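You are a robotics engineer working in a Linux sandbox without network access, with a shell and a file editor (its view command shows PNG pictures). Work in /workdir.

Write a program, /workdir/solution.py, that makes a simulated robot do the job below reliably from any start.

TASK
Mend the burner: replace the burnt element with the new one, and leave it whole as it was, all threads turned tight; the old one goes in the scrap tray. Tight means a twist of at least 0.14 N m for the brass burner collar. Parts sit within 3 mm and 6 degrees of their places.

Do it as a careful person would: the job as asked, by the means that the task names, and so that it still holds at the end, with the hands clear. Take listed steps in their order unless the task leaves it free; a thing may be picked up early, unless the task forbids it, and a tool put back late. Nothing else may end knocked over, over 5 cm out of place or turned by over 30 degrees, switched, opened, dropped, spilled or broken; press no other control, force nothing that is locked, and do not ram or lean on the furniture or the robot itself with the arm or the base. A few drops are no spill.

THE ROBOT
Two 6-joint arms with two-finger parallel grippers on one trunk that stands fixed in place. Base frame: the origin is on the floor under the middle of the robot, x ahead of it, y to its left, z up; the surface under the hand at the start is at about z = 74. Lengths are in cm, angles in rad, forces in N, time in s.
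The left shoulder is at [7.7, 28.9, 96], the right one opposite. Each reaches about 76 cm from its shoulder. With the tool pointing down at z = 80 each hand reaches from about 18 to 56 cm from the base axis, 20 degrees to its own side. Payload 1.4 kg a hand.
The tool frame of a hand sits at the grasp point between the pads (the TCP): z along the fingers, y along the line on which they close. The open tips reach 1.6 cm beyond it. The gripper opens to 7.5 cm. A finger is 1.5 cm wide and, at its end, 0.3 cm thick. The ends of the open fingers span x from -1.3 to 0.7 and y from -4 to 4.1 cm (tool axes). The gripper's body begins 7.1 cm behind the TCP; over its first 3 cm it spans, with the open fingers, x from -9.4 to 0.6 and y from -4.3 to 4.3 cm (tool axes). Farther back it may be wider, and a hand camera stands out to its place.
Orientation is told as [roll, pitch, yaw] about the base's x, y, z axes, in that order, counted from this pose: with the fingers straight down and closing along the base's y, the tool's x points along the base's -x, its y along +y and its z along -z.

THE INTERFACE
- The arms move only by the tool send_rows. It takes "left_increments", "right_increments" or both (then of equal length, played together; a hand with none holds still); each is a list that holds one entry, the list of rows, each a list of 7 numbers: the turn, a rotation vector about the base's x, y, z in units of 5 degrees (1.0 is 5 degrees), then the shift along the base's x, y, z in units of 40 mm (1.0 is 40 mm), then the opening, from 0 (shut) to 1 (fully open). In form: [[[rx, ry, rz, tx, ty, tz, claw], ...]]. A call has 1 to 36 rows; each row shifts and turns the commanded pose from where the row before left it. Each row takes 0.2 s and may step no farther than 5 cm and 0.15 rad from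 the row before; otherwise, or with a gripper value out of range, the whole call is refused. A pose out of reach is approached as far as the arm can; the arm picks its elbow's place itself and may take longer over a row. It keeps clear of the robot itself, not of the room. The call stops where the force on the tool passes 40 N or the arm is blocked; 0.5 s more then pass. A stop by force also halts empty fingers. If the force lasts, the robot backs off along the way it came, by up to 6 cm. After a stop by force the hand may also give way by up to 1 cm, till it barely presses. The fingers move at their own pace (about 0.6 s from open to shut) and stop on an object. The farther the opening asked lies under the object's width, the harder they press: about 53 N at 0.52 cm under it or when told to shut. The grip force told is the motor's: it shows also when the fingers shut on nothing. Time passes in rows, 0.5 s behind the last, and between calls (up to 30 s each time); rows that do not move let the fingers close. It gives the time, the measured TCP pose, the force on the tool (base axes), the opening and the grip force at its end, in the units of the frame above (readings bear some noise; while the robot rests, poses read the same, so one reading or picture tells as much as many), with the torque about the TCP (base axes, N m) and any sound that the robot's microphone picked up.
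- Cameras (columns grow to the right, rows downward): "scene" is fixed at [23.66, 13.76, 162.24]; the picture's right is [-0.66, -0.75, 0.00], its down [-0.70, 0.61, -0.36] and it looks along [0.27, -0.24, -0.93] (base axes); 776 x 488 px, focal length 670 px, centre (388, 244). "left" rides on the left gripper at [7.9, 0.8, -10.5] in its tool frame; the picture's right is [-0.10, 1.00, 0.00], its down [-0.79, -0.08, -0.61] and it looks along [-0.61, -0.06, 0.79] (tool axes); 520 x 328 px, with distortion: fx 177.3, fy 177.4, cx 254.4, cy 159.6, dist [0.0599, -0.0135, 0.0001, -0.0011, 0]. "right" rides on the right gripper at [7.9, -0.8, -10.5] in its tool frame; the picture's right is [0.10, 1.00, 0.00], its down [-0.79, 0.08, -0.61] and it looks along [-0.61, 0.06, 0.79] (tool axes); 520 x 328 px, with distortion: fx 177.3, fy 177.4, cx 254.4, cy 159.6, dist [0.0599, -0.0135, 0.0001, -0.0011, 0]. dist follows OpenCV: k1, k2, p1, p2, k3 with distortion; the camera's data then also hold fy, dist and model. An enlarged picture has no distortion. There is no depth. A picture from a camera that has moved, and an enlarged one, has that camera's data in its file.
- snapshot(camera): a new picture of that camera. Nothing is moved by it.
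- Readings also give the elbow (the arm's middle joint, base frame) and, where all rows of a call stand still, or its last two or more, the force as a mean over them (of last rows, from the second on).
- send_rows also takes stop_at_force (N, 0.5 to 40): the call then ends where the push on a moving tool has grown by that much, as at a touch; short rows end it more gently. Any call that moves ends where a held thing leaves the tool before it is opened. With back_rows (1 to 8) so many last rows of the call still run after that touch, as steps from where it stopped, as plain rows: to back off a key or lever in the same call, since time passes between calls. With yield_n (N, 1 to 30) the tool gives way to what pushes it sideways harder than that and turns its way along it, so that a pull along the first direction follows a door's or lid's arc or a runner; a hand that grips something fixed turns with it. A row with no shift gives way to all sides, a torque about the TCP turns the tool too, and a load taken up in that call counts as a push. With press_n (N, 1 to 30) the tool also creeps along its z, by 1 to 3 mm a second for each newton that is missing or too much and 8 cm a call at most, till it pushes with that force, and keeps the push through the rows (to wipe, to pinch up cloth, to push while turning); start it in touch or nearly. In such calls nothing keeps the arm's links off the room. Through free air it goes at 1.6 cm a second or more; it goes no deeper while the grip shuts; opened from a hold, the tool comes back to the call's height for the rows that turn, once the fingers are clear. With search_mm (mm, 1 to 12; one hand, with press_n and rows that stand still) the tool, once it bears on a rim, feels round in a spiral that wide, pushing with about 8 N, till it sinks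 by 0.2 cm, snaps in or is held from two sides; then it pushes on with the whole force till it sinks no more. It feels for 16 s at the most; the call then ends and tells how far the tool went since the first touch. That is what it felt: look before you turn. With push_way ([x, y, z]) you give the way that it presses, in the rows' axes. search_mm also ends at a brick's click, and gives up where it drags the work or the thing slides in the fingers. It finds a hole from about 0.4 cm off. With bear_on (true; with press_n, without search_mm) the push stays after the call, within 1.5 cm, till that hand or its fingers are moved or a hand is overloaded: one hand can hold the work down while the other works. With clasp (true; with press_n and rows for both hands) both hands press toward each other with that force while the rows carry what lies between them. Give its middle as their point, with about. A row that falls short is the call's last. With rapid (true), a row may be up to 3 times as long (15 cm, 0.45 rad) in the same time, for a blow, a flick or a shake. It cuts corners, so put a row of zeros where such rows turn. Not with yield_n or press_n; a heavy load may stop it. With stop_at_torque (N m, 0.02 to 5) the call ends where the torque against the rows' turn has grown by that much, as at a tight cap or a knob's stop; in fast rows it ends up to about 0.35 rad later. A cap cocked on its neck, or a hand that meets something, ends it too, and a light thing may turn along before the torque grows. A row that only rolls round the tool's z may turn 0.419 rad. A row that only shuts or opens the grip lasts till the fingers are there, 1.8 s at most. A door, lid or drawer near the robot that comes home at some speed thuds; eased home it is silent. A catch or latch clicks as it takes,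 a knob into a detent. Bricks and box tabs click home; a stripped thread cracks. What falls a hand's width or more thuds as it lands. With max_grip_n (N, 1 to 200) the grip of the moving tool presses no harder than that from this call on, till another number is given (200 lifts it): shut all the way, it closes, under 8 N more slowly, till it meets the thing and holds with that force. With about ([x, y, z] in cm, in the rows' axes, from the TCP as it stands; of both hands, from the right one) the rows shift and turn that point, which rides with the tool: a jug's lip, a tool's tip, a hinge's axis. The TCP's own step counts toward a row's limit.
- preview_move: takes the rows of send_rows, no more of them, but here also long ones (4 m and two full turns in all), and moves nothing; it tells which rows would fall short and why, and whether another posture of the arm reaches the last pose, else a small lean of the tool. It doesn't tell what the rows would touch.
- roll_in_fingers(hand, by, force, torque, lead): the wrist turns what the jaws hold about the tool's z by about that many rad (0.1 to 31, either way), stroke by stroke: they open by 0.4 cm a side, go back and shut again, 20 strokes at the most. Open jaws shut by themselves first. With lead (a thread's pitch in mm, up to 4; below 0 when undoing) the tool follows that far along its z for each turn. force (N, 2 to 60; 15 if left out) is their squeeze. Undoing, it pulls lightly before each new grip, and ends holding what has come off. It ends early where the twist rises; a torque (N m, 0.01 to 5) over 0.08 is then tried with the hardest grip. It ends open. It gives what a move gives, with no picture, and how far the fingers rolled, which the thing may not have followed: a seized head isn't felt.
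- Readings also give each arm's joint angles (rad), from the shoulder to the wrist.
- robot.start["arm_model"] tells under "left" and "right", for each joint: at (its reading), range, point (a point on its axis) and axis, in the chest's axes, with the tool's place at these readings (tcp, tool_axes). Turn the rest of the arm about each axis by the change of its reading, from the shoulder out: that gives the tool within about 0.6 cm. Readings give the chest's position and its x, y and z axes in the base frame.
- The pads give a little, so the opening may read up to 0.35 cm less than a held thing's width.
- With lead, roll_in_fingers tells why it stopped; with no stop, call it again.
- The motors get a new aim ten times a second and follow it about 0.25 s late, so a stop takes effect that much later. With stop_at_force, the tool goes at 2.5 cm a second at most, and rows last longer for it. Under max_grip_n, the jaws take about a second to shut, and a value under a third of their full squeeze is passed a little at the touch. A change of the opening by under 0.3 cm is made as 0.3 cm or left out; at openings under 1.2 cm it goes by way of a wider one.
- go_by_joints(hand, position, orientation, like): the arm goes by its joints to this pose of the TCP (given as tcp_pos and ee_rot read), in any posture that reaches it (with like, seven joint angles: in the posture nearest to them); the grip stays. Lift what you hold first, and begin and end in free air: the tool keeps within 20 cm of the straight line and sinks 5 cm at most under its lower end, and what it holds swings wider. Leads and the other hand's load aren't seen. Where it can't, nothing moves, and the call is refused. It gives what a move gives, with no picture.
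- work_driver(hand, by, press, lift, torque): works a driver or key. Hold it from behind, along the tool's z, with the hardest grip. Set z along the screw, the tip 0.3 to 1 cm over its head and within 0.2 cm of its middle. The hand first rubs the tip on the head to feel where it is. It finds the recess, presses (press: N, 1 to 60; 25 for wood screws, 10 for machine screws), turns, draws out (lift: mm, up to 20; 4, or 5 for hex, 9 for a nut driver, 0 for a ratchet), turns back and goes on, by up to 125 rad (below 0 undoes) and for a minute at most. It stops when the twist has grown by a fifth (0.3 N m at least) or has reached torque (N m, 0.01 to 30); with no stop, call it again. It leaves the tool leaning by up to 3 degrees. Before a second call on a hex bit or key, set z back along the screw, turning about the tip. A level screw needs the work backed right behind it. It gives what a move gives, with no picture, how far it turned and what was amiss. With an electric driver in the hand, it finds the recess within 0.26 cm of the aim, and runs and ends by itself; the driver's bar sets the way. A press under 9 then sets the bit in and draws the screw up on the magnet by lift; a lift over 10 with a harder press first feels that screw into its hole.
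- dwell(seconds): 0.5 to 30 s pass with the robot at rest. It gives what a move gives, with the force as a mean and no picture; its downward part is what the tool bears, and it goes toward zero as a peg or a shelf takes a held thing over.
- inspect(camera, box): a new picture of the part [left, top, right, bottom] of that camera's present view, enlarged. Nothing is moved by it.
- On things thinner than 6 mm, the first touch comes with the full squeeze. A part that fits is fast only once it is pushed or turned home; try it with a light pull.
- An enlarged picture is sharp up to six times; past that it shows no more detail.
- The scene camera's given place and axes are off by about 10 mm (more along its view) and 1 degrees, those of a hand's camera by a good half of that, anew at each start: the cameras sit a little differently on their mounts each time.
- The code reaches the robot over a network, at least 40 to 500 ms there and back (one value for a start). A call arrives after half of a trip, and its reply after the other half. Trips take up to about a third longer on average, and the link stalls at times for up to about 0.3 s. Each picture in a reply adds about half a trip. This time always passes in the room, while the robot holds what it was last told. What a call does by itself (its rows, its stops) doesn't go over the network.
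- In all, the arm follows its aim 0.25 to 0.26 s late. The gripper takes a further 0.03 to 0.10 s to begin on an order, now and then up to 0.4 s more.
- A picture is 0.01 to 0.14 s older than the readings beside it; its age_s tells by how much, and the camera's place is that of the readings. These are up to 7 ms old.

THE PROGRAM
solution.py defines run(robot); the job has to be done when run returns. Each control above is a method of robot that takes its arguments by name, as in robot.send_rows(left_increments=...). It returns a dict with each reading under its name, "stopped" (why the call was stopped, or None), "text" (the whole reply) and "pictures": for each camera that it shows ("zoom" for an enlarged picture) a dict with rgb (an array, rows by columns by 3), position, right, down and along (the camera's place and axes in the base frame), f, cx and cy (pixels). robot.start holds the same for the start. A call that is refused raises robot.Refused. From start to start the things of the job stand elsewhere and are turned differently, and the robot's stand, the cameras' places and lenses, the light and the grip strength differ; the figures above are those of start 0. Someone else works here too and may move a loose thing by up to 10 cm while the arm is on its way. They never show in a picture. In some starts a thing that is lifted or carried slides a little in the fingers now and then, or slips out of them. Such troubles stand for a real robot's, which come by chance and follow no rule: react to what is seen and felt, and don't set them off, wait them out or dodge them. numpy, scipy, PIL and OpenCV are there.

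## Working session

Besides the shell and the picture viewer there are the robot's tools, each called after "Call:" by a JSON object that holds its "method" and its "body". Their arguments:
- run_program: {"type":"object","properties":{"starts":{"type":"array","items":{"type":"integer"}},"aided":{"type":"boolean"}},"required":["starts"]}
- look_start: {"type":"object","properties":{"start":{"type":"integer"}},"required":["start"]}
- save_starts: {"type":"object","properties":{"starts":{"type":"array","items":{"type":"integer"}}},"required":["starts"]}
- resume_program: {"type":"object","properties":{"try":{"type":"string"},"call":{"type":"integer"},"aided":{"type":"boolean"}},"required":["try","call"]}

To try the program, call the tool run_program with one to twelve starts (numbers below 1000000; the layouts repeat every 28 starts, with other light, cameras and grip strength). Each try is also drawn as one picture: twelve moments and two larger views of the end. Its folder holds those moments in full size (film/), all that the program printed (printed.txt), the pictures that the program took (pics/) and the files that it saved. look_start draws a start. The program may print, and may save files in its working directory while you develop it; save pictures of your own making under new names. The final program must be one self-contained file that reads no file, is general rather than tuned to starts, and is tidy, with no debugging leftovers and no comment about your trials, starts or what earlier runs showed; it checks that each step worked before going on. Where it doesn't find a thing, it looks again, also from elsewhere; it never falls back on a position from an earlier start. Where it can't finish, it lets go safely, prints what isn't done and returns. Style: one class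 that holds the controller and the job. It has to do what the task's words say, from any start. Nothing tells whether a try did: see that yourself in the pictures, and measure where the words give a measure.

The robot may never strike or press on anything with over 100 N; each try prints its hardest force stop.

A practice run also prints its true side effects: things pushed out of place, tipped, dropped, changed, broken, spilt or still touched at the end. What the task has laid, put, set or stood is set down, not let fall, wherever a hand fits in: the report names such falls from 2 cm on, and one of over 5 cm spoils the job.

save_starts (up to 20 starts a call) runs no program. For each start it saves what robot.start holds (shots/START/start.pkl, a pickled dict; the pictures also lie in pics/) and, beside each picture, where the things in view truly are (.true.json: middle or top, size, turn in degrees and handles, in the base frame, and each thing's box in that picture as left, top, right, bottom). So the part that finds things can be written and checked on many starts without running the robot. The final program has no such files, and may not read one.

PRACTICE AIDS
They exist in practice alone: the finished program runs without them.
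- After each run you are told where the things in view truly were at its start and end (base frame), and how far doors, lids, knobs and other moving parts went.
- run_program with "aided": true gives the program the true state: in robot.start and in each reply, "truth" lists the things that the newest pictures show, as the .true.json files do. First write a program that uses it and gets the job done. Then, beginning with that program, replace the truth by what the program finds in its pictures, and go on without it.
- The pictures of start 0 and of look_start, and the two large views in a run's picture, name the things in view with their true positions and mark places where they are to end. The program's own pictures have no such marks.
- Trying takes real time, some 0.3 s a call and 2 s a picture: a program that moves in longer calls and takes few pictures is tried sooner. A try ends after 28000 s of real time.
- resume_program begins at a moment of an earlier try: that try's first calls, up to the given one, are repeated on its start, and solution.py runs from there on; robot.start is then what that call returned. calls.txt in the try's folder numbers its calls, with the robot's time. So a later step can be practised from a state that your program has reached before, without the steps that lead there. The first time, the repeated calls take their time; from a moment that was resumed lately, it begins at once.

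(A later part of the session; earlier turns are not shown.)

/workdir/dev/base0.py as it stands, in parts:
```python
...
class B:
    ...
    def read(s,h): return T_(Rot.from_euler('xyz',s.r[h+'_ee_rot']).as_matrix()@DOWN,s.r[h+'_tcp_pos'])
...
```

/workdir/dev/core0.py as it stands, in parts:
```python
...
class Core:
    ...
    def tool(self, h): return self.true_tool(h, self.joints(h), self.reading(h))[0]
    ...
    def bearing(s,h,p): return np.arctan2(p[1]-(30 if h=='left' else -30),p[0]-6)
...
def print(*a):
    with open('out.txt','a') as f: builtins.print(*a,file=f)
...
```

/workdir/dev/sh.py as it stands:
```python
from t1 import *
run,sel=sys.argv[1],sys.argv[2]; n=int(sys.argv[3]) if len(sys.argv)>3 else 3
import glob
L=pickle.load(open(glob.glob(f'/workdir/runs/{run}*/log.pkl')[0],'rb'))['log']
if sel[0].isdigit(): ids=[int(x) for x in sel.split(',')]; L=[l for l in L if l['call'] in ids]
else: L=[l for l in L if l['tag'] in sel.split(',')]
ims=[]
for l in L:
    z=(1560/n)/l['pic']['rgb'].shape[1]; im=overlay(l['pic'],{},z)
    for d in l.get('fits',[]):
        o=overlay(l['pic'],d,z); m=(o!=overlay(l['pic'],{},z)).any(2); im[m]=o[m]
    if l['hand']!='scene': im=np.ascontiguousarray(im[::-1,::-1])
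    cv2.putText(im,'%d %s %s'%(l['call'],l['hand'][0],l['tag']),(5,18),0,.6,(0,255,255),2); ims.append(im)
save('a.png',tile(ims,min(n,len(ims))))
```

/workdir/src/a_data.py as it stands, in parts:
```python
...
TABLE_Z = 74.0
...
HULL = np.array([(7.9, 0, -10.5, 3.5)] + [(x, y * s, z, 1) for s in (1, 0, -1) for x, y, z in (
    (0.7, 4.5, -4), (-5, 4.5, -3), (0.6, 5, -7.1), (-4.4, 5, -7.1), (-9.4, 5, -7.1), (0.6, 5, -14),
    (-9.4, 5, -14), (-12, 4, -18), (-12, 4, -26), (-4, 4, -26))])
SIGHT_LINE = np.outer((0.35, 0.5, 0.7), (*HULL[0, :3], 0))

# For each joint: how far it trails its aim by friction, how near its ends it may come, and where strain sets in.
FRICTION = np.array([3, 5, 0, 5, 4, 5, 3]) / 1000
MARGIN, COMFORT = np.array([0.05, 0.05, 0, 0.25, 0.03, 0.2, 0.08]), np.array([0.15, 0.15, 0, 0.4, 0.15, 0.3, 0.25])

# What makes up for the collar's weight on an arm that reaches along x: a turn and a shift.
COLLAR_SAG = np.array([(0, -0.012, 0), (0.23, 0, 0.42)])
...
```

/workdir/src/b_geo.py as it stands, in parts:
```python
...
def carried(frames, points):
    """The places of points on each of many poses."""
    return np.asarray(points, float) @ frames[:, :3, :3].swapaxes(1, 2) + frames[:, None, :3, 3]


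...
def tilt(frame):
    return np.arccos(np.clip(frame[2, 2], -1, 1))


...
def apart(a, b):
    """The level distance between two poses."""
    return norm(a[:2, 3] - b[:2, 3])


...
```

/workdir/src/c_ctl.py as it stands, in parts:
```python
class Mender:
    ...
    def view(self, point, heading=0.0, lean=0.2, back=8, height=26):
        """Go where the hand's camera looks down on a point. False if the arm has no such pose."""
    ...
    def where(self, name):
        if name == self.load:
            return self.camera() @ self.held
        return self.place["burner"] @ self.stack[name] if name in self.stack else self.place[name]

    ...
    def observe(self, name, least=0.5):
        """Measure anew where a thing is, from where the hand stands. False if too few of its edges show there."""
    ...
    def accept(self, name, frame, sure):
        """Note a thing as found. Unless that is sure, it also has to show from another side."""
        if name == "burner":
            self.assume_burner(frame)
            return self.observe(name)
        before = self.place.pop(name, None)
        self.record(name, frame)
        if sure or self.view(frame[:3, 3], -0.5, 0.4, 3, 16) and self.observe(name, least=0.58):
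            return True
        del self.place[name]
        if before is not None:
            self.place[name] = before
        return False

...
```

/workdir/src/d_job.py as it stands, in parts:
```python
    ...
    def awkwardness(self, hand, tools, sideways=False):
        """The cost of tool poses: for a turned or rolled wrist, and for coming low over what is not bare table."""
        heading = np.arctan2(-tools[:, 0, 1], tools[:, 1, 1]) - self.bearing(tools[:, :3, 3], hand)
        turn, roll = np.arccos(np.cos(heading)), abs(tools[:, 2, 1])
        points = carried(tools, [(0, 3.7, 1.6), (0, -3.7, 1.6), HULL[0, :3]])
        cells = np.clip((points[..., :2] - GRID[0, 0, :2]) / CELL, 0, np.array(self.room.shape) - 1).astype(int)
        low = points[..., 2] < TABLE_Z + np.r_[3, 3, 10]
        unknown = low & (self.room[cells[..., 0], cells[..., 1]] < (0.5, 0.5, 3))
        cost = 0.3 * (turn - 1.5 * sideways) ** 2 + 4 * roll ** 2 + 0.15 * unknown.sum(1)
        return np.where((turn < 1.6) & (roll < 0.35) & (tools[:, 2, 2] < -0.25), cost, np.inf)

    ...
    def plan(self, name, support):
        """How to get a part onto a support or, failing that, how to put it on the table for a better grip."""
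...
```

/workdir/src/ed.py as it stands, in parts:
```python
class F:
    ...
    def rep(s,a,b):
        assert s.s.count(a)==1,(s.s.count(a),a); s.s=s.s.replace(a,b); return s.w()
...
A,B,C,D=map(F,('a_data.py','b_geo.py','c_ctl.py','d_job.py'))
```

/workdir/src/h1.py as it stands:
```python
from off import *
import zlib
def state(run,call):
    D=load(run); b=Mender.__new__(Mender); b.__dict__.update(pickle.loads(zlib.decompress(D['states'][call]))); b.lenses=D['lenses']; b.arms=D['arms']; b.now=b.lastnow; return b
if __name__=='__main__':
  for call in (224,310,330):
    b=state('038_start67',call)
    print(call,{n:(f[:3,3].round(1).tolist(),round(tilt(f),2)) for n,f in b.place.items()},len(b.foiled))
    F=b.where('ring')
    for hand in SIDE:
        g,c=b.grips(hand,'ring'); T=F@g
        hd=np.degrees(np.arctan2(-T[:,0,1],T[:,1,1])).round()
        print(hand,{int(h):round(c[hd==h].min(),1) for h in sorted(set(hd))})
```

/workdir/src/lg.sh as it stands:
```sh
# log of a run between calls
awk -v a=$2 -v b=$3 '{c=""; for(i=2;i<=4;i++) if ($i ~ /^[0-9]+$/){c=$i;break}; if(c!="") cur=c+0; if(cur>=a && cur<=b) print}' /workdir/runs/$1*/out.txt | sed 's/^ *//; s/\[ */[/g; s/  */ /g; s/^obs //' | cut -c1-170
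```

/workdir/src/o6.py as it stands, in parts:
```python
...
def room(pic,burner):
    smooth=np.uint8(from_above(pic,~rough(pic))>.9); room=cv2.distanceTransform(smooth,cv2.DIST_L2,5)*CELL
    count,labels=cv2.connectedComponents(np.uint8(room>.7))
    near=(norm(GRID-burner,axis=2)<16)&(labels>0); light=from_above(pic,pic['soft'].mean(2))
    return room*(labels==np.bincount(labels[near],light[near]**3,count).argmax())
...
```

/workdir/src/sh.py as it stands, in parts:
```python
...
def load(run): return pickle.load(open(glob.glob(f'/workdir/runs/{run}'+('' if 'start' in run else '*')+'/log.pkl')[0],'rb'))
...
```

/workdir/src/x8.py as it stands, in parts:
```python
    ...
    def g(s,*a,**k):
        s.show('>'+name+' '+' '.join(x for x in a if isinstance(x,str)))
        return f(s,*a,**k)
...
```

```bash
cd /workdir/src && cat > h6.py <<'E'
from h1 import *
np.set_printoptions(precision=2,suppress=True)
for call in (221,222,228,229):
    b=state('042_start86',call); T=b.tool()
    F=b.read('ft_force'); M=b.read('moment')
    r=np.array([-M[1]/F[2],M[0]/F[2],0])*100; r[2]=TABLE_Z-T[2,3]
    print(call,'tool z',T[:3,2],'x',T[:3,0],'y',T[:3,1],'pos',T[:3,3],'contact in tool',T[:3,:3].T@r)
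    P=carried(T[None],HULL[:,:3])[0]; g=P[:,2]-HULL[:,3]-TABLE_Z; i=np.argsort(g)[:3]; print('   hull',HULL[i].tolist(),g[i])
    print('   joints',b.read('joint angles'))
E
python h6.py; grep -n "def clearance" -A14 b_geo.py; grep -n "def grip_on" -A14 b_geo.py; grep -n "def attitude" -A6 b_geo.py; grep -n "def resting_poses" -A22 b_geo.py
```

```text
221 tool z [-0.35  0.62 -0.7 ] x [-0.35  0.61  0.71] y [0.87 0.49 0.  ] pos [ 31.54 -16.99  78.84] contact in tool [-11.87   2.29  -5.17]
   hull [[-9.4, -5.0, -7.1, 1.0], [-9.4, 0.0, -7.1, 1.0], [-9.4, 5.0, -7.1, 1.0]] [2.1  2.11 2.12]
   joints [-0.02  0.82  0.    1.93  0.85  0.91  0.79]
222 tool z [-0.35  0.63 -0.69] x [-0.34  0.6   0.72] y [0.87 0.49 0.  ] pos [ 31.57 -16.88  78.91] contact in tool [-11.55   1.37  -4.93]
   hull [[-9.4, -5.0, -7.1, 1.0], [-9.4, 0.0, -7.1, 1.0], [-9.4, 5.0, -7.1, 1.0]] [2.05 2.05 2.05]
   joints [-0.02  0.83  0.    1.92  0.86  0.9   0.79]
228 tool z [-0.18  0.69 -0.7 ] x [-0.18  0.68  0.71] y [ 0.97  0.25 -0.  ] pos [ 33.61 -23.99  78.82] contact in tool [-14.88   4.12  -8.2 ]
   hull [[-9.4, 5.0, -7.1, 1.0], [-9.4, 0.0, -7.1, 1.0], [-9.4, -5.0, -7.1, 1.0]] [2.12 2.13 2.14]
   joints [-0.28  0.81  0.    1.94  0.85  0.91  0.79]
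229 tool z [-0.18  0.69 -0.7 ] x [-0.18  0.67  0.72] y [ 0.97  0.25 -0.  ] pos [ 33.63 -24.01  78.89] contact in tool [-11.29   1.71  -4.64]
   hull [[-9.4, 5.0, -7.1, 1.0], [-9.4, 0.0, -7.1, 1.0], [-9.4, -5.0, -7.1, 1.0]] [2.06 2.07 2.08]
   joints [-0.28  0.82  0.    1.94  0.86  0.9   0.79]
101:def clearance(tools, obstacles, hull=HULL):
102-    """How far points that ride with the hand keep off the table and off upright cylinders, at each pose."""
103-    points = carried(tools, hull[:, :3])[:, :, None]
104-    beside = norm(points[..., :2] - obstacles[:, :2], axis=3) - obstacles[:, 2]
105-    gaps = np.maximum(beside, points[..., 2] - obstacles[:, 3])
106-    return (np.dstack([gaps, points[..., 2] - TABLE_Z]) - hull[:, 3:]).min((1, 2))
107-
108-
109-def off_trunk(tools):
110-    """How far the hand keeps off the robot's trunk, at each pose."""
111-    points = carried(tools, HULL[:, :3])
112-    return np.maximum(points[..., 0] - HULL[:, 3] - 17, abs(points[..., 1]) - 43).min(1)
113-
114-
115-def resting_poses(name):
128:def grip_on(name, heading, lean):
129-    """The tool's pose on a part, with the part's axis between the middles of the pads."""
130-    low, high = PARTS[name].band
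131-    corners = np.array([0.8, -0.7]) * np.sin(lean) + 0.6 * np.cos(lean)
132-    height = low + corners.max() if abs(lean) < np.pi / 2 else high + corners.min()
133-    return pose(attitude(heading, lean), (0, 0, height)) @ pose(place=(0.1, 0, -1))
134-
135-
136-# ---------------------------------------------------------------------------------------------- vision
137-
138-def to_pixels(pic, points):
139-    """Pixels of points in the camera's frame."""
140-    return points[..., :2] / np.maximum(points[..., 2:], 0.1) * pic["f"] + (pic["cx"] - 0.5, pic["cy"] - 0.5)
141-
142-
26:def attitude(heading, lean):
27-    """The tool's axes with the fingers leaning from straight down toward a heading."""
28-    return rot([0, 0, heading]) @ rot([0, np.pi - lean, 0])
29-
30-
31-def square_up(axes):
32-    """The rotation matrix nearest to three rounded axes."""
115:def resting_poses(name):
116-    """The ways in which a thing may lie over the origin: its poses, how far they may be off, and if it is askew."""
117-    doubt = (0.06, 0.06, 0.15, 2.5, 2.5, 1.5) if name == "burner" else (0.04, 0.04, 0.2, 1.5, 1.5, 0.4)
118-    if name not in PARTS:
119-        return [([spin(step * np.pi / 12) for step in range(6 if name == "burner" else 12)], doubt, False)]
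120-
121-    def tilted(tilts):
122-        return [spin(turn) @ lying(name, (angle, 0, 0)) for angle in tilts
123-                for turn in np.linspace(0, 2 * np.pi, 1 + int(11.5 * np.sqrt(np.sin(angle))), endpoint=False)]
124-    return [([up(0)], doubt, False), (tilted((0, *PARTS[name].rests)), doubt, False),
125-            (tilted(np.linspace(0, 1 if name == "guard" else np.pi, 8)), (0.2, 0.2, 0.2, 1.5, 1.5, 1.5), True)]
126-
127-
128-def grip_on(name, heading, lean):
129-    """The tool's pose on a part, with the part's axis between the middles of the pads."""
130-    low, high = PARTS[name].band
131-    corners = np.array([0.8, -0.7]) * np.sin(lean) + 0.6 * np.cos(lean)
132-    height = low + corners.max() if abs(lean) < np.pi / 2 else high + corners.min()
133-    return pose(attitude(heading, lean), (0, 0, height)) @ pose(place=(0.1, 0, -1))
134-
135-
136-# ---------------------------------------------------------------------------------------------- vision
137-
```

View /workdir/runs/042_start86/film.png

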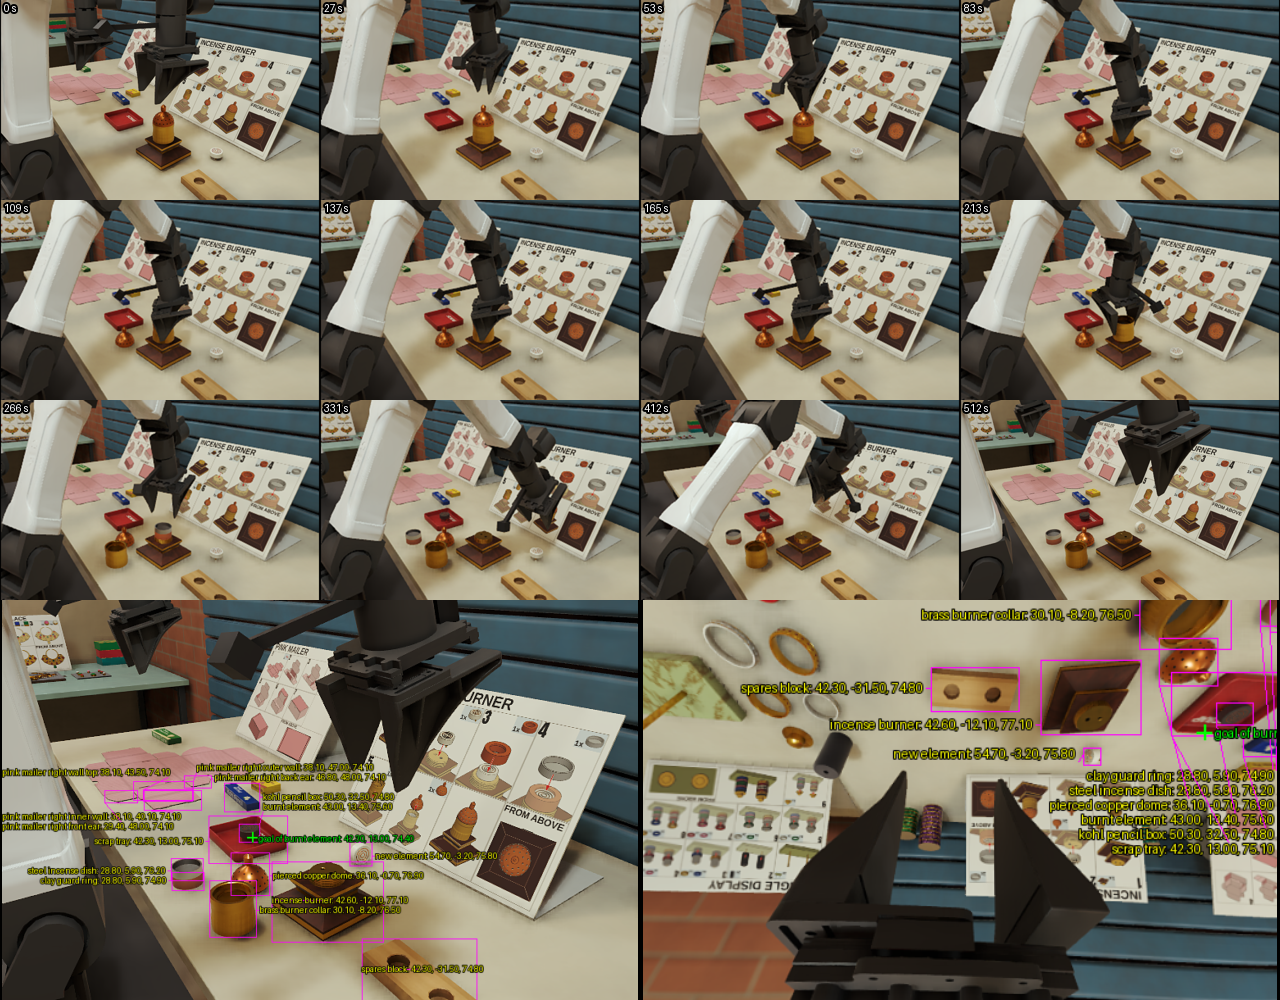

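```bash
cd /workdir/src && cat > h6.py <<'E'
from h1 import *
np.set_printoptions(precision=2,suppress=True)
D=load('042_start86'); first={}
for l in D['log']:
    for k,o in l['truth'].items(): first.setdefault(k,o)
for k in ('spares block','new element'): print(k,first[k], D['tr'][k])
b=state('042_start86',222); T=b.tool()
print(carried(T[None],[(-9.4,0,-7.1),(-9.4,2,-7.1),(-9.4,-2,-7.1),(-5,2,-3)])[0])
for i in range(int((34-15)/.5),int((48-15)/.5),2): print(15+i*.5,b.room[i,int((70-42)/.5):int((70-20)/.5):2].round(0).astype(int))
E
python h6.py; grep -n "def bare_table" -A28 b_geo.py
```

```text
spares block {'name': 'spares block', 'centre': [42.3, -31.5, 74.8], 'size': [14.0, 5.6, 1.7], 'yaw': -90.0, 'tilt': 0, 'foot_top_z': [74.0, 75.7]} {'name': 'spares block', 'centre': [42.3, -31.5, 74.8], 'size': [14.0, 5.6, 1.7], 'yaw': -90.0, 'tilt': 0, 'foot_top_z': [74.0, 75.7]}
new element {'name': 'new element', 'centre': [54.0, -21.4, 75.2], 'size': [3.6, 3.6, 2.4], 'yaw': -139.0, 'tilt': 0, 'foot_top_z': [74.0, 76.4]} {'name': 'new element', 'centre': [54.7, -3.2, 75.8], 'size': [3.6, 3.6, 2.4], 'yaw': 178.0, 'tilt': 90, 'foot_top_z': [73.9, 77.7]}
[[ 37.28 -27.01  77.05]
 [ 39.02 -26.03  77.05]
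 [ 35.54 -27.99  77.05]
 [ 36.07 -20.8   77.38]]
34.0 [0 0 0 0 0 0 0 0 0 0 0 1 2 2 2 3 4 4 4 4 3 2]
35.0 [0 0 0 0 0 0 0 0 0 1 2 2 2 3 3 3 3 3 3 4 4 3]
36.0 [0 0 0 0 0 1 1 1 2 2 2 2 2 2 2 2 2 2 2 3 3 3]
37.0 [0 0 1 1 2 2 2 2 2 2 2 2 1 1 1 2 2 2 2 2 2 2]
38.0 [2 2 2 2 1 0 0 0 0 0 0 1 0 0 0 0 0 0 0 0 1 2]
39.0 [2 3 2 1 0 0 0 0 0 0 0 0 0 0 0 0 0 0 0 0 0 2]
40.0 [3 2 2 0 0 0 0 0 0 0 0 0 0 0 0 0 0 0 0 0 0 1]
41.0 [4 2 2 0 0 0 0 0 0 0 0 0 0 0 0 0 0 0 0 0 0 1]
42.0 [4 2 2 0 0 0 0 0 0 0 0 0 0 0 0 0 0 0 0 0 0 1]
43.0 [4 3 2 0 0 0 0 0 0 0 0 0 0 0 0 0 0 0 0 0 0 1]
44.0 [4 2 2 0 0 0 0 0 0 0 0 0 0 0 0 0 0 0 0 0 0 1]
45.0 [4 2 2 0 0 0 0 0 0 0 0 0 0 0 0 0 0 0 0 0 0 1]
46.0 [4 2 2 0 0 0 0 0 0 0 0 0 0 0 0 0 0 0 0 0 0 1]
47.0 [4 3 2 1 1 1 1 1 1 1 1 1 1 1 1 2 2 2 2 2 2 2]
402:def bare_table(pic, burner):
403-    """The radius of bare table seen round each cell. The table is the plain surface next to the burner."""
404-    room = cv2.distanceTransform(np.uint8(from_above(pic, ~edgy(pic)) > 0.9), cv2.DIST_L2, 5) * CELL
405-    labels = cv2.connectedComponents(np.uint8(room > 0.7))[1]
406-    distance = norm(GRID - burner[:3, 3], axis=2)
407-    votes = (labels > 0) * (distance < 11) * np.exp(-distance / 3) * from_above(pic, pic["soft"].mean(2)) ** 4
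408-    return room * (labels > 0) * (labels == np.bincount(labels.ravel(), votes.ravel()).argmax())
409-
410-
411-def disc_mean(cells, radius):
412-    kernel = cv2.getStructuringElement(cv2.MORPH_ELLIPSE, (2 * round(radius / CELL) + 1,) * 2)
413-    return cv2.filter2D(np.float32(cells), -1, kernel / kernel.sum())
414-
415-
416-def roundness(light, seen, radius):
417-    """How much the edges near each cell run in circles round it."""
418-    dx, dy = np.gradient(light) * cv2.erode(seen, None)
419-    edges = (dx + 1j * dy) ** 2 / (dx * dx + dy * dy + 0.03 ** 2)
420-    x, y = np.mgrid[-7:8, -7:8] * CELL
421-    rings = np.exp(2j * np.arctan2(y, x)) * (np.hypot(x, y) > 0.7) * (np.hypot(x, y) < radius + 0.4)
422-    votes = cv2.filter2D(edges.real, -1, rings.real) + cv2.filter2D(edges.imag, -1, rings.imag)
423-    return cv2.dilate(np.maximum(votes, 0), None) / abs(rings).sum()
424-
425-
426-def likeness(pic, name, room):
427-    """How much each cell looks like the middle of a thing: of its tone and, for a part, round and amid bare table."""
428-    look, tones, edges = LOOKS[name], tone(pic["soft"]), edgy(pic)
429-    tones[..., 0] -= np.percentile(tones[..., 0], 85)
430-    like = ((tones > look.low) & (tones < look.high)).all(2) & (edges | (name != "new"))
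```

```bash
cd /workdir/src && sh lg.sh 042_start86 258 400 | head -60; grep -n "def middle_of" -A8 b_geo.py; grep -n "def fit" -A60 b_geo.py | head -120
```

```text
mv 258 [33.1 -37. 100. ] miss [-0.02 0.01 -0.05] 0.006 sag [-0. -0.27 -0.35] [-0.1, 0.2, -0.1]
mv 265 [50.8 -2.7 90. ] miss [0.05 0.13 -0.03] 0.002 sag [-0.01 -0.26 -0.37] [-6.1, -4.7, -1.0]
266 new 0.49 FAIL [53.39 -0.97 75.42] t89.7 y0 true [54.7, -3.2, 75.8] t90 y178 err [-1.31 1.03 -0.38]
mv 267 [44. -30. 100.1] miss [-0.01 -0.03 -0.07] 0.007 sag [0.01 -0.2 -0.39] [-2.3, -0.7, -1.1]
mv 274 [51.1 -2.3 90. ] miss [-0.01 0.01 0.02] 0.007 sag [0. -0.21 -0.42] [0.3, 0.1, 0.3]
275 new 0.49 FAIL [53.64 -0.67 75.57] t89.7 y-0 true [54.7, -3.2, 75.8] t90 y178 err [-1.06 1.33 -0.23]
mv 276 [33.4 -1.6 100. ] miss [0.07 -0.11 -0.03] 0.008 sag [0. -0.21 -0.41] [-0.5, 0.7, -1.3]
mv 283 [57.7 -11.4 90.1] miss [-0.14 0.18 -0.05] 0.007 sag [0.04 -0.26 -0.43] [-3.1, -1.8, -1.0]
284 new 0.67 [64.42 -9.3 75.82] t88.5 y-171 true [54.7, -3.2, 75.8] t90 y178 err [9.53 -4.92 0.05]
>take new burner 284 503.3 r [57.67 -11.41 90.05] F [-3.1, -1.8, -1.0] M [0.0, -0.03, 0.02] op 5.63 0.1
Giving up: no hand can bring the new element to the burner. Not done: new element to the burner; guard ring with the dish to the burner; collar to the burner; dome to the
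>let_go 284 503.3 r [57.67 -11.41 90.05] F [-3.1, -1.8, -1.0] M [0.0, -0.03, 0.02] op 5.63 0.1
>back_off 284 503.3 r [57.67 -11.41 90.05] F [-3.1, -1.8, -1.0] M [0.0, -0.03, 0.02] op 5.63 0.1
mv 285 [57.5 -11.4 95.5] miss [0.11 -0.02 0.51] 0.012 sag [-0.03 -0.17 -0.46] [-1.1, -0.8, 0.3]
mv 286 [31.9 -33.8 104.1] miss [0.09 -0.15 -0.08] 0.006 sag [0. -0.18 -0.29] [1.2, 0.9, 1.3]
END calls 286 clock 512.0 real 1145 cpu 57
91:def middle_of(name, frame):
92-    return apply(frame, (0, 0, np.mean(extent(name, up(0)))))
93-
94-
95-def lying(name, turn):
96-    """The pose of a thing, turned by a rotation vector, that lies on the plane z = 0 over the origin."""
97-    frame = pose(rot(turn))
98-    return pose(rot(turn), (*-middle_of(name, frame)[:2], -extent(name, frame)[0]))
99-
371:def fit(pic, guesses, model, spread):
372-    """The best fit of a model to a picture, from guessed poses (camera's frame) with the covariance spread."""
373-    starts = []
374-    for guess in guesses:
375-        ray = guess[:3, 3]
376-        count = min(int(45 / np.sqrt(ray @ inv(spread[3:, 3:]) @ ray)), 2 if len(guesses) < 8 else 0)
377-        for farther in 0.04 * np.arange(-count, count + 1):
378-            starts += [(*match, guess) for match in matches(pic, pose(place=farther * ray) @ guess, model, spread)]
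379-    starts.sort(key=lambda start: -start[0])
380-    best = Fit(guesses[0])
381-    for _, frame, guess in starts[:4 + len(guesses) // 8]:
382-        best = max(best, refine(pic, frame, guess, model, spread), key=lambda found: found.share)
383-        if best.share > 0.8:
384-            break
385-    return best
386-
387-
388-def from_above(pic, image, height=0.0):
389-    """An image of a picture's size as it lies over the cells of the grid; zero where these are not seen."""
390-    points = apply(inv(pic["pose"]), GRID + (0, 0, height))
391-    pixels = to_pixels(pic, points)
392-    steep = norm(points, axis=2) < 2.6 * (pic["pose"][2, 3] - TABLE_Z)
393-    return sample(image.astype(np.float32), pixels) * (in_view(pic, pixels) & (points[..., 2] > 2) & steep)
394-
395-
396-def edgy(pic):
397-    """Which pixels lie at an edge."""
398-    slope = norm(np.gradient(cv2.GaussianBlur(tone(pic["soft"]), (0, 0), 0.8), axis=(0, 1)), axis=(0, 3))
399-    return cv2.dilate(np.uint8(slope > 0.012 + 2 * np.percentile(slope, 25)), None) > 0
400-
401-
402-def bare_table(pic, burner):
403-    """The radius of bare table seen round each cell. The table is the plain surface next to the burner."""
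404-    room = cv2.distanceTransform(np.uint8(from_above(pic, ~edgy(pic)) > 0.9), cv2.DIST_L2, 5) * CELL
405-    labels = cv2.connectedComponents(np.uint8(room > 0.7))[1]
406-    distance = norm(GRID - burner[:3, 3], axis=2)
407-    votes = (labels > 0) * (distance < 11) * np.exp(-distance / 3) * from_above(pic, pic["soft"].mean(2)) ** 4
408-    return room * (labels > 0) * (labels == np.bincount(labels.ravel(), votes.ravel()).argmax())
409-
410-
411-def disc_mean(cells, radius):
412-    kernel = cv2.getStructuringElement(cv2.MORPH_ELLIPSE, (2 * round(radius / CELL) + 1,) * 2)
413-    return cv2.filter2D(np.float32(cells), -1, kernel / kernel.sum())
414-
415-
416-def roundness(light, seen, radius):
417-    """How much the edges near each cell run in circles round it."""
418-    dx, dy = np.gradient(light) * cv2.erode(seen, None)
419-    edges = (dx + 1j * dy) ** 2 / (dx * dx + dy * dy + 0.03 ** 2)
420-    x, y = np.mgrid[-7:8, -7:8] * CELL
421-    rings = np.exp(2j * np.arctan2(y, x)) * (np.hypot(x, y) > 0.7) * (np.hypot(x, y) < radius + 0.4)
422-    votes = cv2.filter2D(edges.real, -1, rings.real) + cv2.filter2D(edges.imag, -1, rings.imag)
423-    return cv2.dilate(np.maximum(votes, 0), None) / abs(rings).sum()
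424-
425-
426-def likeness(pic, name, room):
427-    """How much each cell looks like the middle of a thing: of its tone and, for a part, round and amid bare table."""
428-    look, tones, edges = LOOKS[name], tone(pic["soft"]), edgy(pic)
429-    tones[..., 0] -= np.percentile(tones[..., 0], 85)
430-    like = ((tones > look.low) & (tones < look.high)).all(2) & (edges | (name != "new"))
431-    like, plain, light, seen = (from_above(pic, image, look.height)
```

```bash
cd /workdir/src && python sh2.py 3 042_start86:207,248,257,266,277,284 && cat sh2.py | head -30; sed -n 300,370p b_geo.py
```

```text
from sh import *
n=int(sys.argv[1]); ims=[]
for a in sys.argv[2:]:
    run,sel=a.split(':'); ims+=[draw(l,n,[] if 'x' in sel else None) for l in load(run)['log'] if str(l['call']) in sel.split(',')]
save('a.png',tile(ims,n))
    best = 1 + (quality * size ** 0.1 * np.exp(-0.5 * (offsets / reach) ** 2))[:, 1:-1].argmax(1)
    rows = np.arange(len(best))
    before, middle, after = (size[rows, best + i] for i in (-1, 0, 1))
    fine = np.clip(0.5 * (after - before) / np.maximum(2 * middle - before - after, 1e-6), -1, 1)
    return offsets[best] + 0.5 * fine, np.clip(quality[rows, best] * 1.6 - 0.3, 0, 1)


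def edge_maps(pic, shrink):
    """How clearly warmth and light rise in each of 16 directions, near each pixel of the shrunk picture."""
    if shrink not in pic["maps"]:
        small, hidden = (cv2.resize(pic[key].astype(np.float32), None, fx=shrink, fy=shrink,
                                    interpolation=cv2.INTER_AREA) for key in ("soft", "hidden"))
        tones, maps = tone(small), []
        for channel, faint in ((tones[..., 1] + tones[..., 2], 0.08), (tones[..., 0], 0.04)):
            dy, dx = np.gradient(channel)
            size = np.hypot(dx, dy) + 1e-6
            for angle in np.arange(16) * np.pi / 8:
                cosine = np.maximum(dx * float(np.cos(angle)) + dy * float(np.sin(angle)), 0) / size
                rise = size * size / (size * size + faint ** 2) * np.square(cosine * cosine * cosine)
                maps.append(np.where(hidden > 0, 0.3, 0.3 * rise + 0.7 * cv2.dilate(rise, None)))
        pic["maps"][shrink] = maps[:16], [np.maximum(maps[16 + i], 0.75 * maps[16 + (i + 8) % 16]) for i in range(16)]
    return pic["maps"][shrink]


def matches(pic, guess, model, spread):
    """The best few shifts of a guessed pose for laying its edges on the picture's: (score, pose) of each."""
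    points, pixels, normals, steps = model(guess)
    if len(points) < 12:
        return []
    shrink = 0.5 ** (max(round(2 * np.log2(np.ptp(pixels, axis=0).max() / 70)), 0) / 2)
    warm, light = edge_maps(pic, shrink)
    middle = points.mean(0)
    slope = np.c_[np.eye(2), -middle[:2] / middle[2]] * pic["f"] * shrink / middle[2]
    doubt = slope @ spread[3:, 3:] @ slope.T + np.eye(2)
    reach = np.minimum(2.5 * np.sqrt(np.diag(doubt)), 100).astype(int)
    shifts = np.stack(np.meshgrid(*(np.arange(-r, r + 1) for r in reach)), -1)
    score, every = 0, slice(None, None, len(points) // 200 + 1)
    for pixel, normal, step in zip(pixels[every], normals[every], steps[every]):
        way = round(np.arctan2(normal[1], normal[0]) * 8 / np.pi)
        blend = 0.7 * min(abs(step[1] + step[2]) / 0.5, 1)
        for maps, rise, weight in ((warm, step[1] + step[2], blend), (light, step[0], 1 - blend)):
            score += weight * cv2.getRectSubPix(maps[(way + 8 * (rise < 0)) % 16], tuple(2 * reach + 1),
                                                tuple((pixel + 0.5) * shrink - 0.5))
    score *= (1 - 0.02 * (shifts @ inv(doubt) * shifts).sum(-1)) / len(pixels[every])
    peaks = (score >= cv2.dilate(score, np.ones((5, 5)))) & (score > 0.8 * score.max())
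    gain = spread[3:, 3:] @ slope.T @ inv(doubt)
    return [(score[peaks][i], pose(place=gain @ shifts[peaks][i]) @ guess) for i in np.argsort(-score[peaks])[:3]]


def refine(pic, frame, guess, model, spread):
    """Pull a model's edges onto the nearest like edges of the picture."""
    firm = inv(spread)
    for wide in (0.05, 0.035, 0.02, 0.01, 0):
        points, pixels, normals, steps = model(frame)
        if len(points) < 12:
            return Fit(guess)
        span = np.ptp(pixels, axis=0).max()
        reach = np.clip(round(wide * span), 3, 12)
        seen, clear = edge_offsets(pic, pixels, normals, steps, reach)
        pull = np.c_[normals, -(normals * points[:, :2]).sum(1) / points[:, 2]] * pic["f"] / points[:, 2:]
        slope = np.c_[np.cross(points - frame[:3, 3], pull), pull]
        step, back = np.zeros(6), difference(guess, frame)
        for width in reach * np.array([1.0, 0.7, 0.5, 0.4, 0.3]):
            weight = clear / (1 + ((seen - slope @ step) / width) ** 2) ** 2 / EDGE_NOISE ** 2
            info = slope.T @ (slope * weight[:, None])
            step = np.linalg.solve(info + firm, slope.T @ (weight * seen) + firm @ back)
        frame = nudged(frame, step)
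    count = clear @ (abs(seen - slope @ step) < min(0.6 + 0.005 * span, 1.8))
    return Fit(frame, count / max(len(clear), 45), count, info)  # a few edges prove little
```

View /workdir/view/a.png

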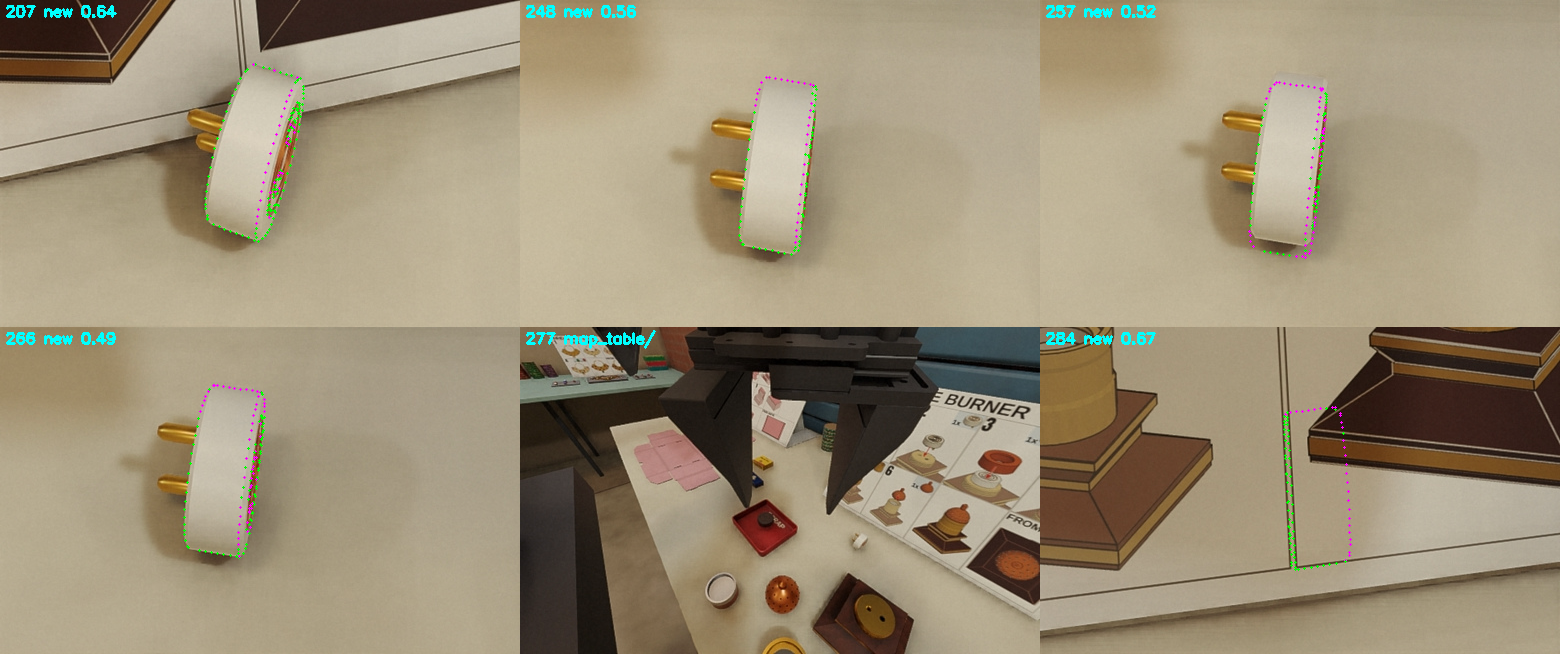

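```bash
cd /workdir/src && sed -n 143,300p b_geo.py; head -40 o9.py; ls /workdir/runs | tail -60 | tr '\n' ' '; ls /workdir/runs/*/log.pkl | wc -l
```

```text
def to_rays(pic, pixels):
    flat = (np.asarray(pixels, float) - (pic["cx"] - 0.5, pic["cy"] - 0.5)) / pic["f"]
    return np.concatenate([flat, np.ones_like(flat[..., :1])], -1)


def sample(image, pixels):
    pixels = pixels.astype(np.float32)
    return cv2.remap(image, pixels[..., 0], pixels[..., 1], cv2.INTER_LINEAR, borderMode=cv2.BORDER_REPLICATE)


def tone(colours):
    """Light, redness and yellowness of colours, on a scale whose steps do not change with the lighting."""
    return np.log(np.asarray(colours, np.float32) + 12) @ np.float32([[0.3, 1, 0], [0.5, -1, 1], [0.2, 0, -1]])


def in_view(pic, pixels):
    """Which pixels lie in the picture and clear of the hand."""
    height, width = pic["hidden"].shape
    inside = (pixels > 3).all(-1) & (pixels < (width - 4, height - 4)).all(-1)
    inside[inside] = ~pic["hidden"][tuple(pixels[inside][:, ::-1].astype(int).T)]
    return inside


def profile(shape):
    rows = SHAPES[shape]
    return np.array([row[:2] for row in rows], float), np.array([row[2] for row in rows[1:]], float)


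def placed(bodies, frame):
    return [(shape, frame @ at) for shape, at in bodies]


def cast(bodies, rays):
    """Depth and colour of what each ray from the camera meets first."""
    depth = np.full(len(rays), np.inf)
    colour = np.tile(np.array(TABLE, float), (len(rays), 1))
    for shape, frame in bodies:
        corners, colours = profile(shape)
        eye, ways = inv(frame)[:3, 3], rays @ inv(frame)[:3, :3].T
        ball = norm(corners * (1.5 if shape in SQUARE else 1, 1), axis=1).max()
        near = np.flatnonzero(norm(np.cross(eye, ways), axis=1) < ball * norm(ways, axis=1))
        if not len(near):
            continue
        way, start, run = ways[near, None], corners[:-1], np.diff(corners, axis=0)
        length = norm(run, axis=1)
        a, b = run[:, 1] / length, -run[:, 0] / length
        k, m = a * start[:, 0] + b * (start[:, 1] - eye[2]), b * way[..., 2]
        with np.errstate(all="ignore"):
            if shape in SQUARE:
                t = np.array([(k - s * a * eye[i]) / (m + s * a * way[..., i]) for i in (0, 1) for s in (1, -1)])
            else:
                qa = a * a * (way[..., :2] ** 2).sum(-1) - m * m
                qb = a * a * (way[..., :2] @ eye[:2]) + k * m
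                root = np.sqrt(np.maximum(qb * qb - qa * (a * a * (eye[:2] @ eye[:2]) - k * k), 0))
                t = np.array([(-qb - root) / qa, (-qb + root) / qa])
            x, y, z = (eye[i] + t * way[..., i] for i in range(3))
            r = (np.maximum(abs(x), abs(y)) if shape in SQUARE else np.hypot(x, y)) - start[:, 0]
            z = z - start[:, 1]
            along = a * z - b * r
            hit = (abs(a * r + b * z) < 1e-3) & (along >= 0) & (along <= length) & (t > 0)
        t = np.where(hit, t, np.inf).min(0)
        first = t.min(1) < depth[near]
        depth[near[first]], colour[near[first]] = t.min(1)[first], colours[t.argmin(1)[first]]
    return depth, colour


def outline(shape, frame, spacing):
    """Points and tangents, in the camera's frame, of a solid's edges and silhouette."""
    corners, _ = profile(shape)
    eye = inv(frame)[:3, 3]
    points, tangents = [], []
    for r, z in corners[corners[:, 0] > 0]:
        if shape in SQUARE:
            s = np.linspace(-r, r, int(2 * r / spacing) + 3)[1:-1]
            for quarter in range(4):
                turn = rot([0, 0, quarter * np.pi / 2])
                points.append(np.c_[s * 0 + r, s, s * 0 + z] @ turn.T)
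                tangents.append(np.tile(turn[:, 1], (len(s), 1)))
        else:
            s = np.linspace(0, 2 * np.pi, max(int(2 * np.pi * r / spacing), 12), endpoint=False)
            points.append(np.c_[r * np.cos(s), r * np.sin(s), s * 0 + z])
            tangents.append(np.c_[-np.sin(s), np.cos(s), s * 0])
    for (r, z), (dr, dz) in zip(corners, np.diff(corners, axis=0)):
        if abs(dz) < 0.05:
            continue
        if shape in SQUARE:
            sides = product((1, -1), repeat=2)
        else:
            cosine = (r + dr / dz * (eye[2] - z)) / max(norm(eye[:2]), 1e-6)
            if abs(cosine) >= 1:
                continue
            angles = np.arctan2(eye[1], eye[0]) + np.arccos(cosine) * np.array([1, -1])
            sides = zip(np.cos(angles), np.sin(angles))
        count = int(np.hypot(dr, dz) / spacing * 1.3) + 1
        s = (np.arange(count) + 0.5) / count
        for x, y in sides:
            run = np.array([dr * x, dr * y, dz])
            points.append((r * x, r * y, z) + s[:, None] * run)
            tangents.append(np.tile(run / norm(run), (count, 1)))
    return apply(frame, np.vstack(points)), np.vstack(tangents) @ frame[:3, :3].T


def drawn(pic, points, tangents):
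    """Those edge points that lie in the picture, with their pixels and normals."""
    pixels = to_pixels(pic, points)
    along = to_pixels(pic, points + 0.01 * tangents) - pixels
    normals = along[:, ::-1] * (1, -1) / (norm(along, axis=1, keepdims=True) + 1e-9)
    keep = (points[:, 2] > 2) & in_view(pic, pixels)
    return points[keep], pixels[keep], normals[keep]


def solid_edges(pic, bodies, others=(), spacing=0.2):
    """A model of solids: for a pose it gives the visible edge points, their pixels, normals and colour steps."""
    def model(frame):
        scene = placed(bodies, frame)
        lines = [outline(shape, at, spacing) for shape, at in scene]
        points, pixels, normals = drawn(pic, *map(np.vstack, zip(*lines)))
        scene += others
        keep = cast(scene, to_rays(pic, pixels))[0] > points[:, 2] - 0.12
        points, pixels, normals = points[keep], pixels[keep], normals[keep]
        ahead, behind = (cast(scene, to_rays(pic, pixels + s * normals))[1] for s in (1, -1))
        steps, keep = tone(ahead) - tone(behind), np.flatnonzero(norm(ahead - behind, axis=1) > 20)
        marks = np.c_[pixels * frame[2, 3] // (0.7 * spacing * pic["f"]), normals * steps[:, :1] > 0]
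        keep = keep[np.unique(marks[keep], axis=0, return_index=True)[1]]  # edges that fall together count once
        return points[keep], pixels[keep], normals[keep], steps[keep]
    return model


def finger_edges(pic, opening):
    """The same kind of model for the outline of the camera's own fingers."""
    points, tangents = [], []
    for side in (1, -1):
        line = (FINGER + (0, opening / 2, 0)) * (1, side, 1)
        for a, b in zip(line, line[1:]):
            count = int(np.clip(norm(b - a) / 0.1, 2, 10))
            points.extend(a + (np.arange(count)[:, None] + 0.5) / count * (b - a))
            tangents.extend([side * (a - b)] * count)

    def model(frame):
        shown = drawn(pic, apply(frame, points), tangents @ frame[:3, :3].T)
        return *shown, np.tile([1.0, 0, 0], (len(shown[0]), 1))
    return model


def edge_offsets(pic, pixels, normals, steps, reach):
    """How far along its normal each expected edge is seen (px), and how well it answers to its step (0 to 1)."""
    offsets = np.arange(-reach - 1.5, reach + 1.51, 0.5)
    line, along = pixels[:, None] + offsets[:, None] * normals[:, None], normals[:, None, ::-1] * (1.5, -1.5)
    strip = sum(sample(pic["soft"], line + s * along) for s in (-1, 0, 1)) / 3
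    size = norm(strip[:, 5:-1] - strip[:, 1:-5], axis=2)
    change, offsets = tone(strip[:, 6:]) - tone(strip[:, :-6]), offsets[3:-3]
    hue = norm(steps[:, 1:], axis=1, keepdims=True) + 1e-6
    by_hue = np.maximum(np.einsum("nkc,nc->nk", change[..., 1:], steps[:, 1:]), 0) / hue ** 2
    by_light = np.tanh(abs(change[..., 0]) / 0.08) * np.where(change[..., 0] * steps[:, :1] > 0, 1, 0.75)
    blend = 0.7 * np.minimum(hue / 0.5, 1)
    quality = (blend * np.tanh(by_hue / 0.3) + (1 - blend) * by_light) * np.tanh(size / 8)
    quality[:, 1:-1] *= (size[:, 1:-1] >= size[:, :-2]) & (size[:, 1:-1] > size[:, 2:])
    best = 1 + (quality * size ** 0.1 * np.exp(-0.5 * (offsets / reach) ** 2))[:, 1:-1].argmax(1)
from off import *
L=[l for r in('031_start20','037_start57') for l in load(r)['log'] if l.get('name')=='ring' and l.get('fits')]
DK=(120,55,32)
for tag,cols in [('dk',(CLAY,CLAY,CLAY,DK,DK,DK))]:
  for r,z,ri in [(1.5,1.45,1.9),(1.53,1.45,1.9),(1.5,1.5,1.9),(1.5,1.45,1.94)]:
    P=[(ri,0),(2.34,0),(2.34,1.7),(r,1.7),(r,z),(ri,z),(ri,0)]
    SHAPES['ring']=[(*p,c) for p,c in zip(P,(CLAY,*cols))]; S=[]
    for l in L:
        pic,model=setup(l,'ring'); f=l['fits'][0]; S.append(fit(pic,f['guess'],model,f['spread']).share)
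    print(tag,r,z,ri,np.percentile(S,[0,10,50,90]).round(2))
029_start19 029_start21 029_start25 029_start7 029_start8 030_start25 031_start20 031_start22 031_start23 031_start24 032_start56 032_start57 032_start58 032_start59 032_start60 032_start61 032_start62 032_start65 032_start82 032_start83 033_start57 034_start57 035_start56 035_start62 035_start65 035_start83 036_start57 037_start57 038_start57 038_start63 038_start64 038_start66 038_start67 038_start68 038_start69 038_start70 038_start71 038_start72 039_start67 040_start73 040_start74 040_start75 040_start76 040_start77 040_start78 040_start79 040_start80 041_start79 042_start101 042_start102 042_start103 042_start104 042_start81 042_start84 042_start85 042_start86 042_start87 042_start88 042_start89 042_start90 42
```

```bash
cd /workdir/src && mkdir -p old/v42 && cp [a-k]_*.py old/v42/ && cat > e1.py <<'E'
from ed import *
A.rep("(-4.4, 5, -7.1), (-9.4, 5, -7.1)","(-4.4, 5, -7.1), (-10.4, 5, -6.8)")
D.rep('''        points = carried(tools, [(0, 3.7, 1.6), (0, -3.7, 1.6), HULL[0, :3]])
''','''        points = carried(tools, OUTRIGGERS[:, :3])
''')
D.rep('''        low = points[..., 2] < TABLE_Z + np.r_[3, 3, 10]
        unknown = low & (self.room[cells[..., 0], cells[..., 1]] < (0.5, 0.5, 3))
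        cost = 0.3 * (turn - 1.5 * sideways) ** 2 + 4 * roll ** 2 + 0.15 * unknown.sum(1)
''','''        height, room, risk = OUTRIGGERS[:, 3:].T
        unknown = (points[..., 2] < TABLE_Z + height) & (self.room[cells[..., 0], cells[..., 1]] < room)
        cost = 0.3 * (turn - 1.5 * sideways) ** 2 + 4 * roll ** 2 + unknown @ risk
''')
A.rep('''SIGHT_LINE = np.outer((0.35, 0.5, 0.7), (*HULL[0, :3], 0))
''','''SIGHT_LINE = np.outer((0.35, 0.5, 0.7), (*HULL[0, :3], 0))

# The camera, and the fingers' tips and heels: each with the height under which it needs bare table,
# the radius of bare table that it needs, and the cost of doing without.
OUTRIGGERS = np.array([(*HULL[0, :3], 10, 3, 0.15)] + [point for y in (3.7, -3.7) for point in (
    (0, y, 1.6, 3, 0.5, 0.15), (-10.4, y, -6.8, 3.5, 1, 0.6))])
''')
C.rep('''        if sure or self.view(frame[:3, 3], -0.5, 0.4, 3, 16) and self.observe(name, least=0.58):
            return True
''','''        least = 0.5 if before is not None and apart(before, frame) < 3 else 0.58
        toward_end = np.sign(np.sin(2 * (np.arctan2(frame[1, 2], frame[0, 2]) - self.bearing(frame[:3, 3]))))
        heading = 0.9 * toward_end if abs(frame[2, 2]) < 0.5 else -0.5
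        if sure or self.view(frame[:3, 3], heading, 0.4, 3, 16) and self.observe(name, least):
            return True
''')
C.rep('''"""Note a thing as found. Unless that is sure, it also has to show from another side."""''','''"""Note a thing as found. Unless that is sure, it has to show from another side: if it lies, from one end."""''')
E
python e1.py; cat x9.py; cat ed.py; cat > h6.py <<'E'
from h1 import *
np.set_printoptions(precision=2,suppress=True)
b=state('042_start86',216); p=b.plan('new','burner'); T=p.goal@p.grip
print(p.cost,p.support,T[:3,3],T[:3,2],tilt(p.goal),carried(T[None],OUTRIGGERS[:,:3])[0])
b=state('042_start86',207); b.lost=[]; p=b.plan('new','burner'); T=p.goal@p.grip
print(p.cost,p.support,T[:3,3],T[:3,2],tilt(p.goal),(b.where('new')@p.grip)[:3,2])
E
python h6.py
```

```text
RESUME=('040_start79',234); LIMIT=900
def job(b): b.mend()
class F:
    def __init__(s,p): s.p='/workdir/src/'+p; s.s=open(s.p).read()
    def sub(s,a,b,new):
        i=s.s.index(a); j=s.s.index(b,i) if b else len(s.s); s.s=s.s[:i]+new+s.s[j:]; return s.w()
    def rep(s,a,b):
        assert s.s.count(a)==1,(s.s.count(a),a); s.s=s.s.replace(a,b); return s.w()
    def w(s): open(s.p,'w').write(s.s); return s
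A,B,C,D=map(F,('a_data.py','b_geo.py','c_ctl.py','d_job.py'))
3.655552389909602 table [ 31.14 -16.74  76.31] [-0.29  0.47 -0.83] 0.19997942283393733 [[ 30.9  -15.95  89.43]
 [ 33.89 -14.14  74.93]
 [ 40.54 -25.67  76.2 ]
 [ 27.48 -17.83  75.03]
 [ 34.12 -29.36  76.31]]
6.982215044982331 table [ 31.2  -16.85  76.28] [-0.28  0.49 -0.83] 0.2 [ 0.33  0.61 -0.72]
```

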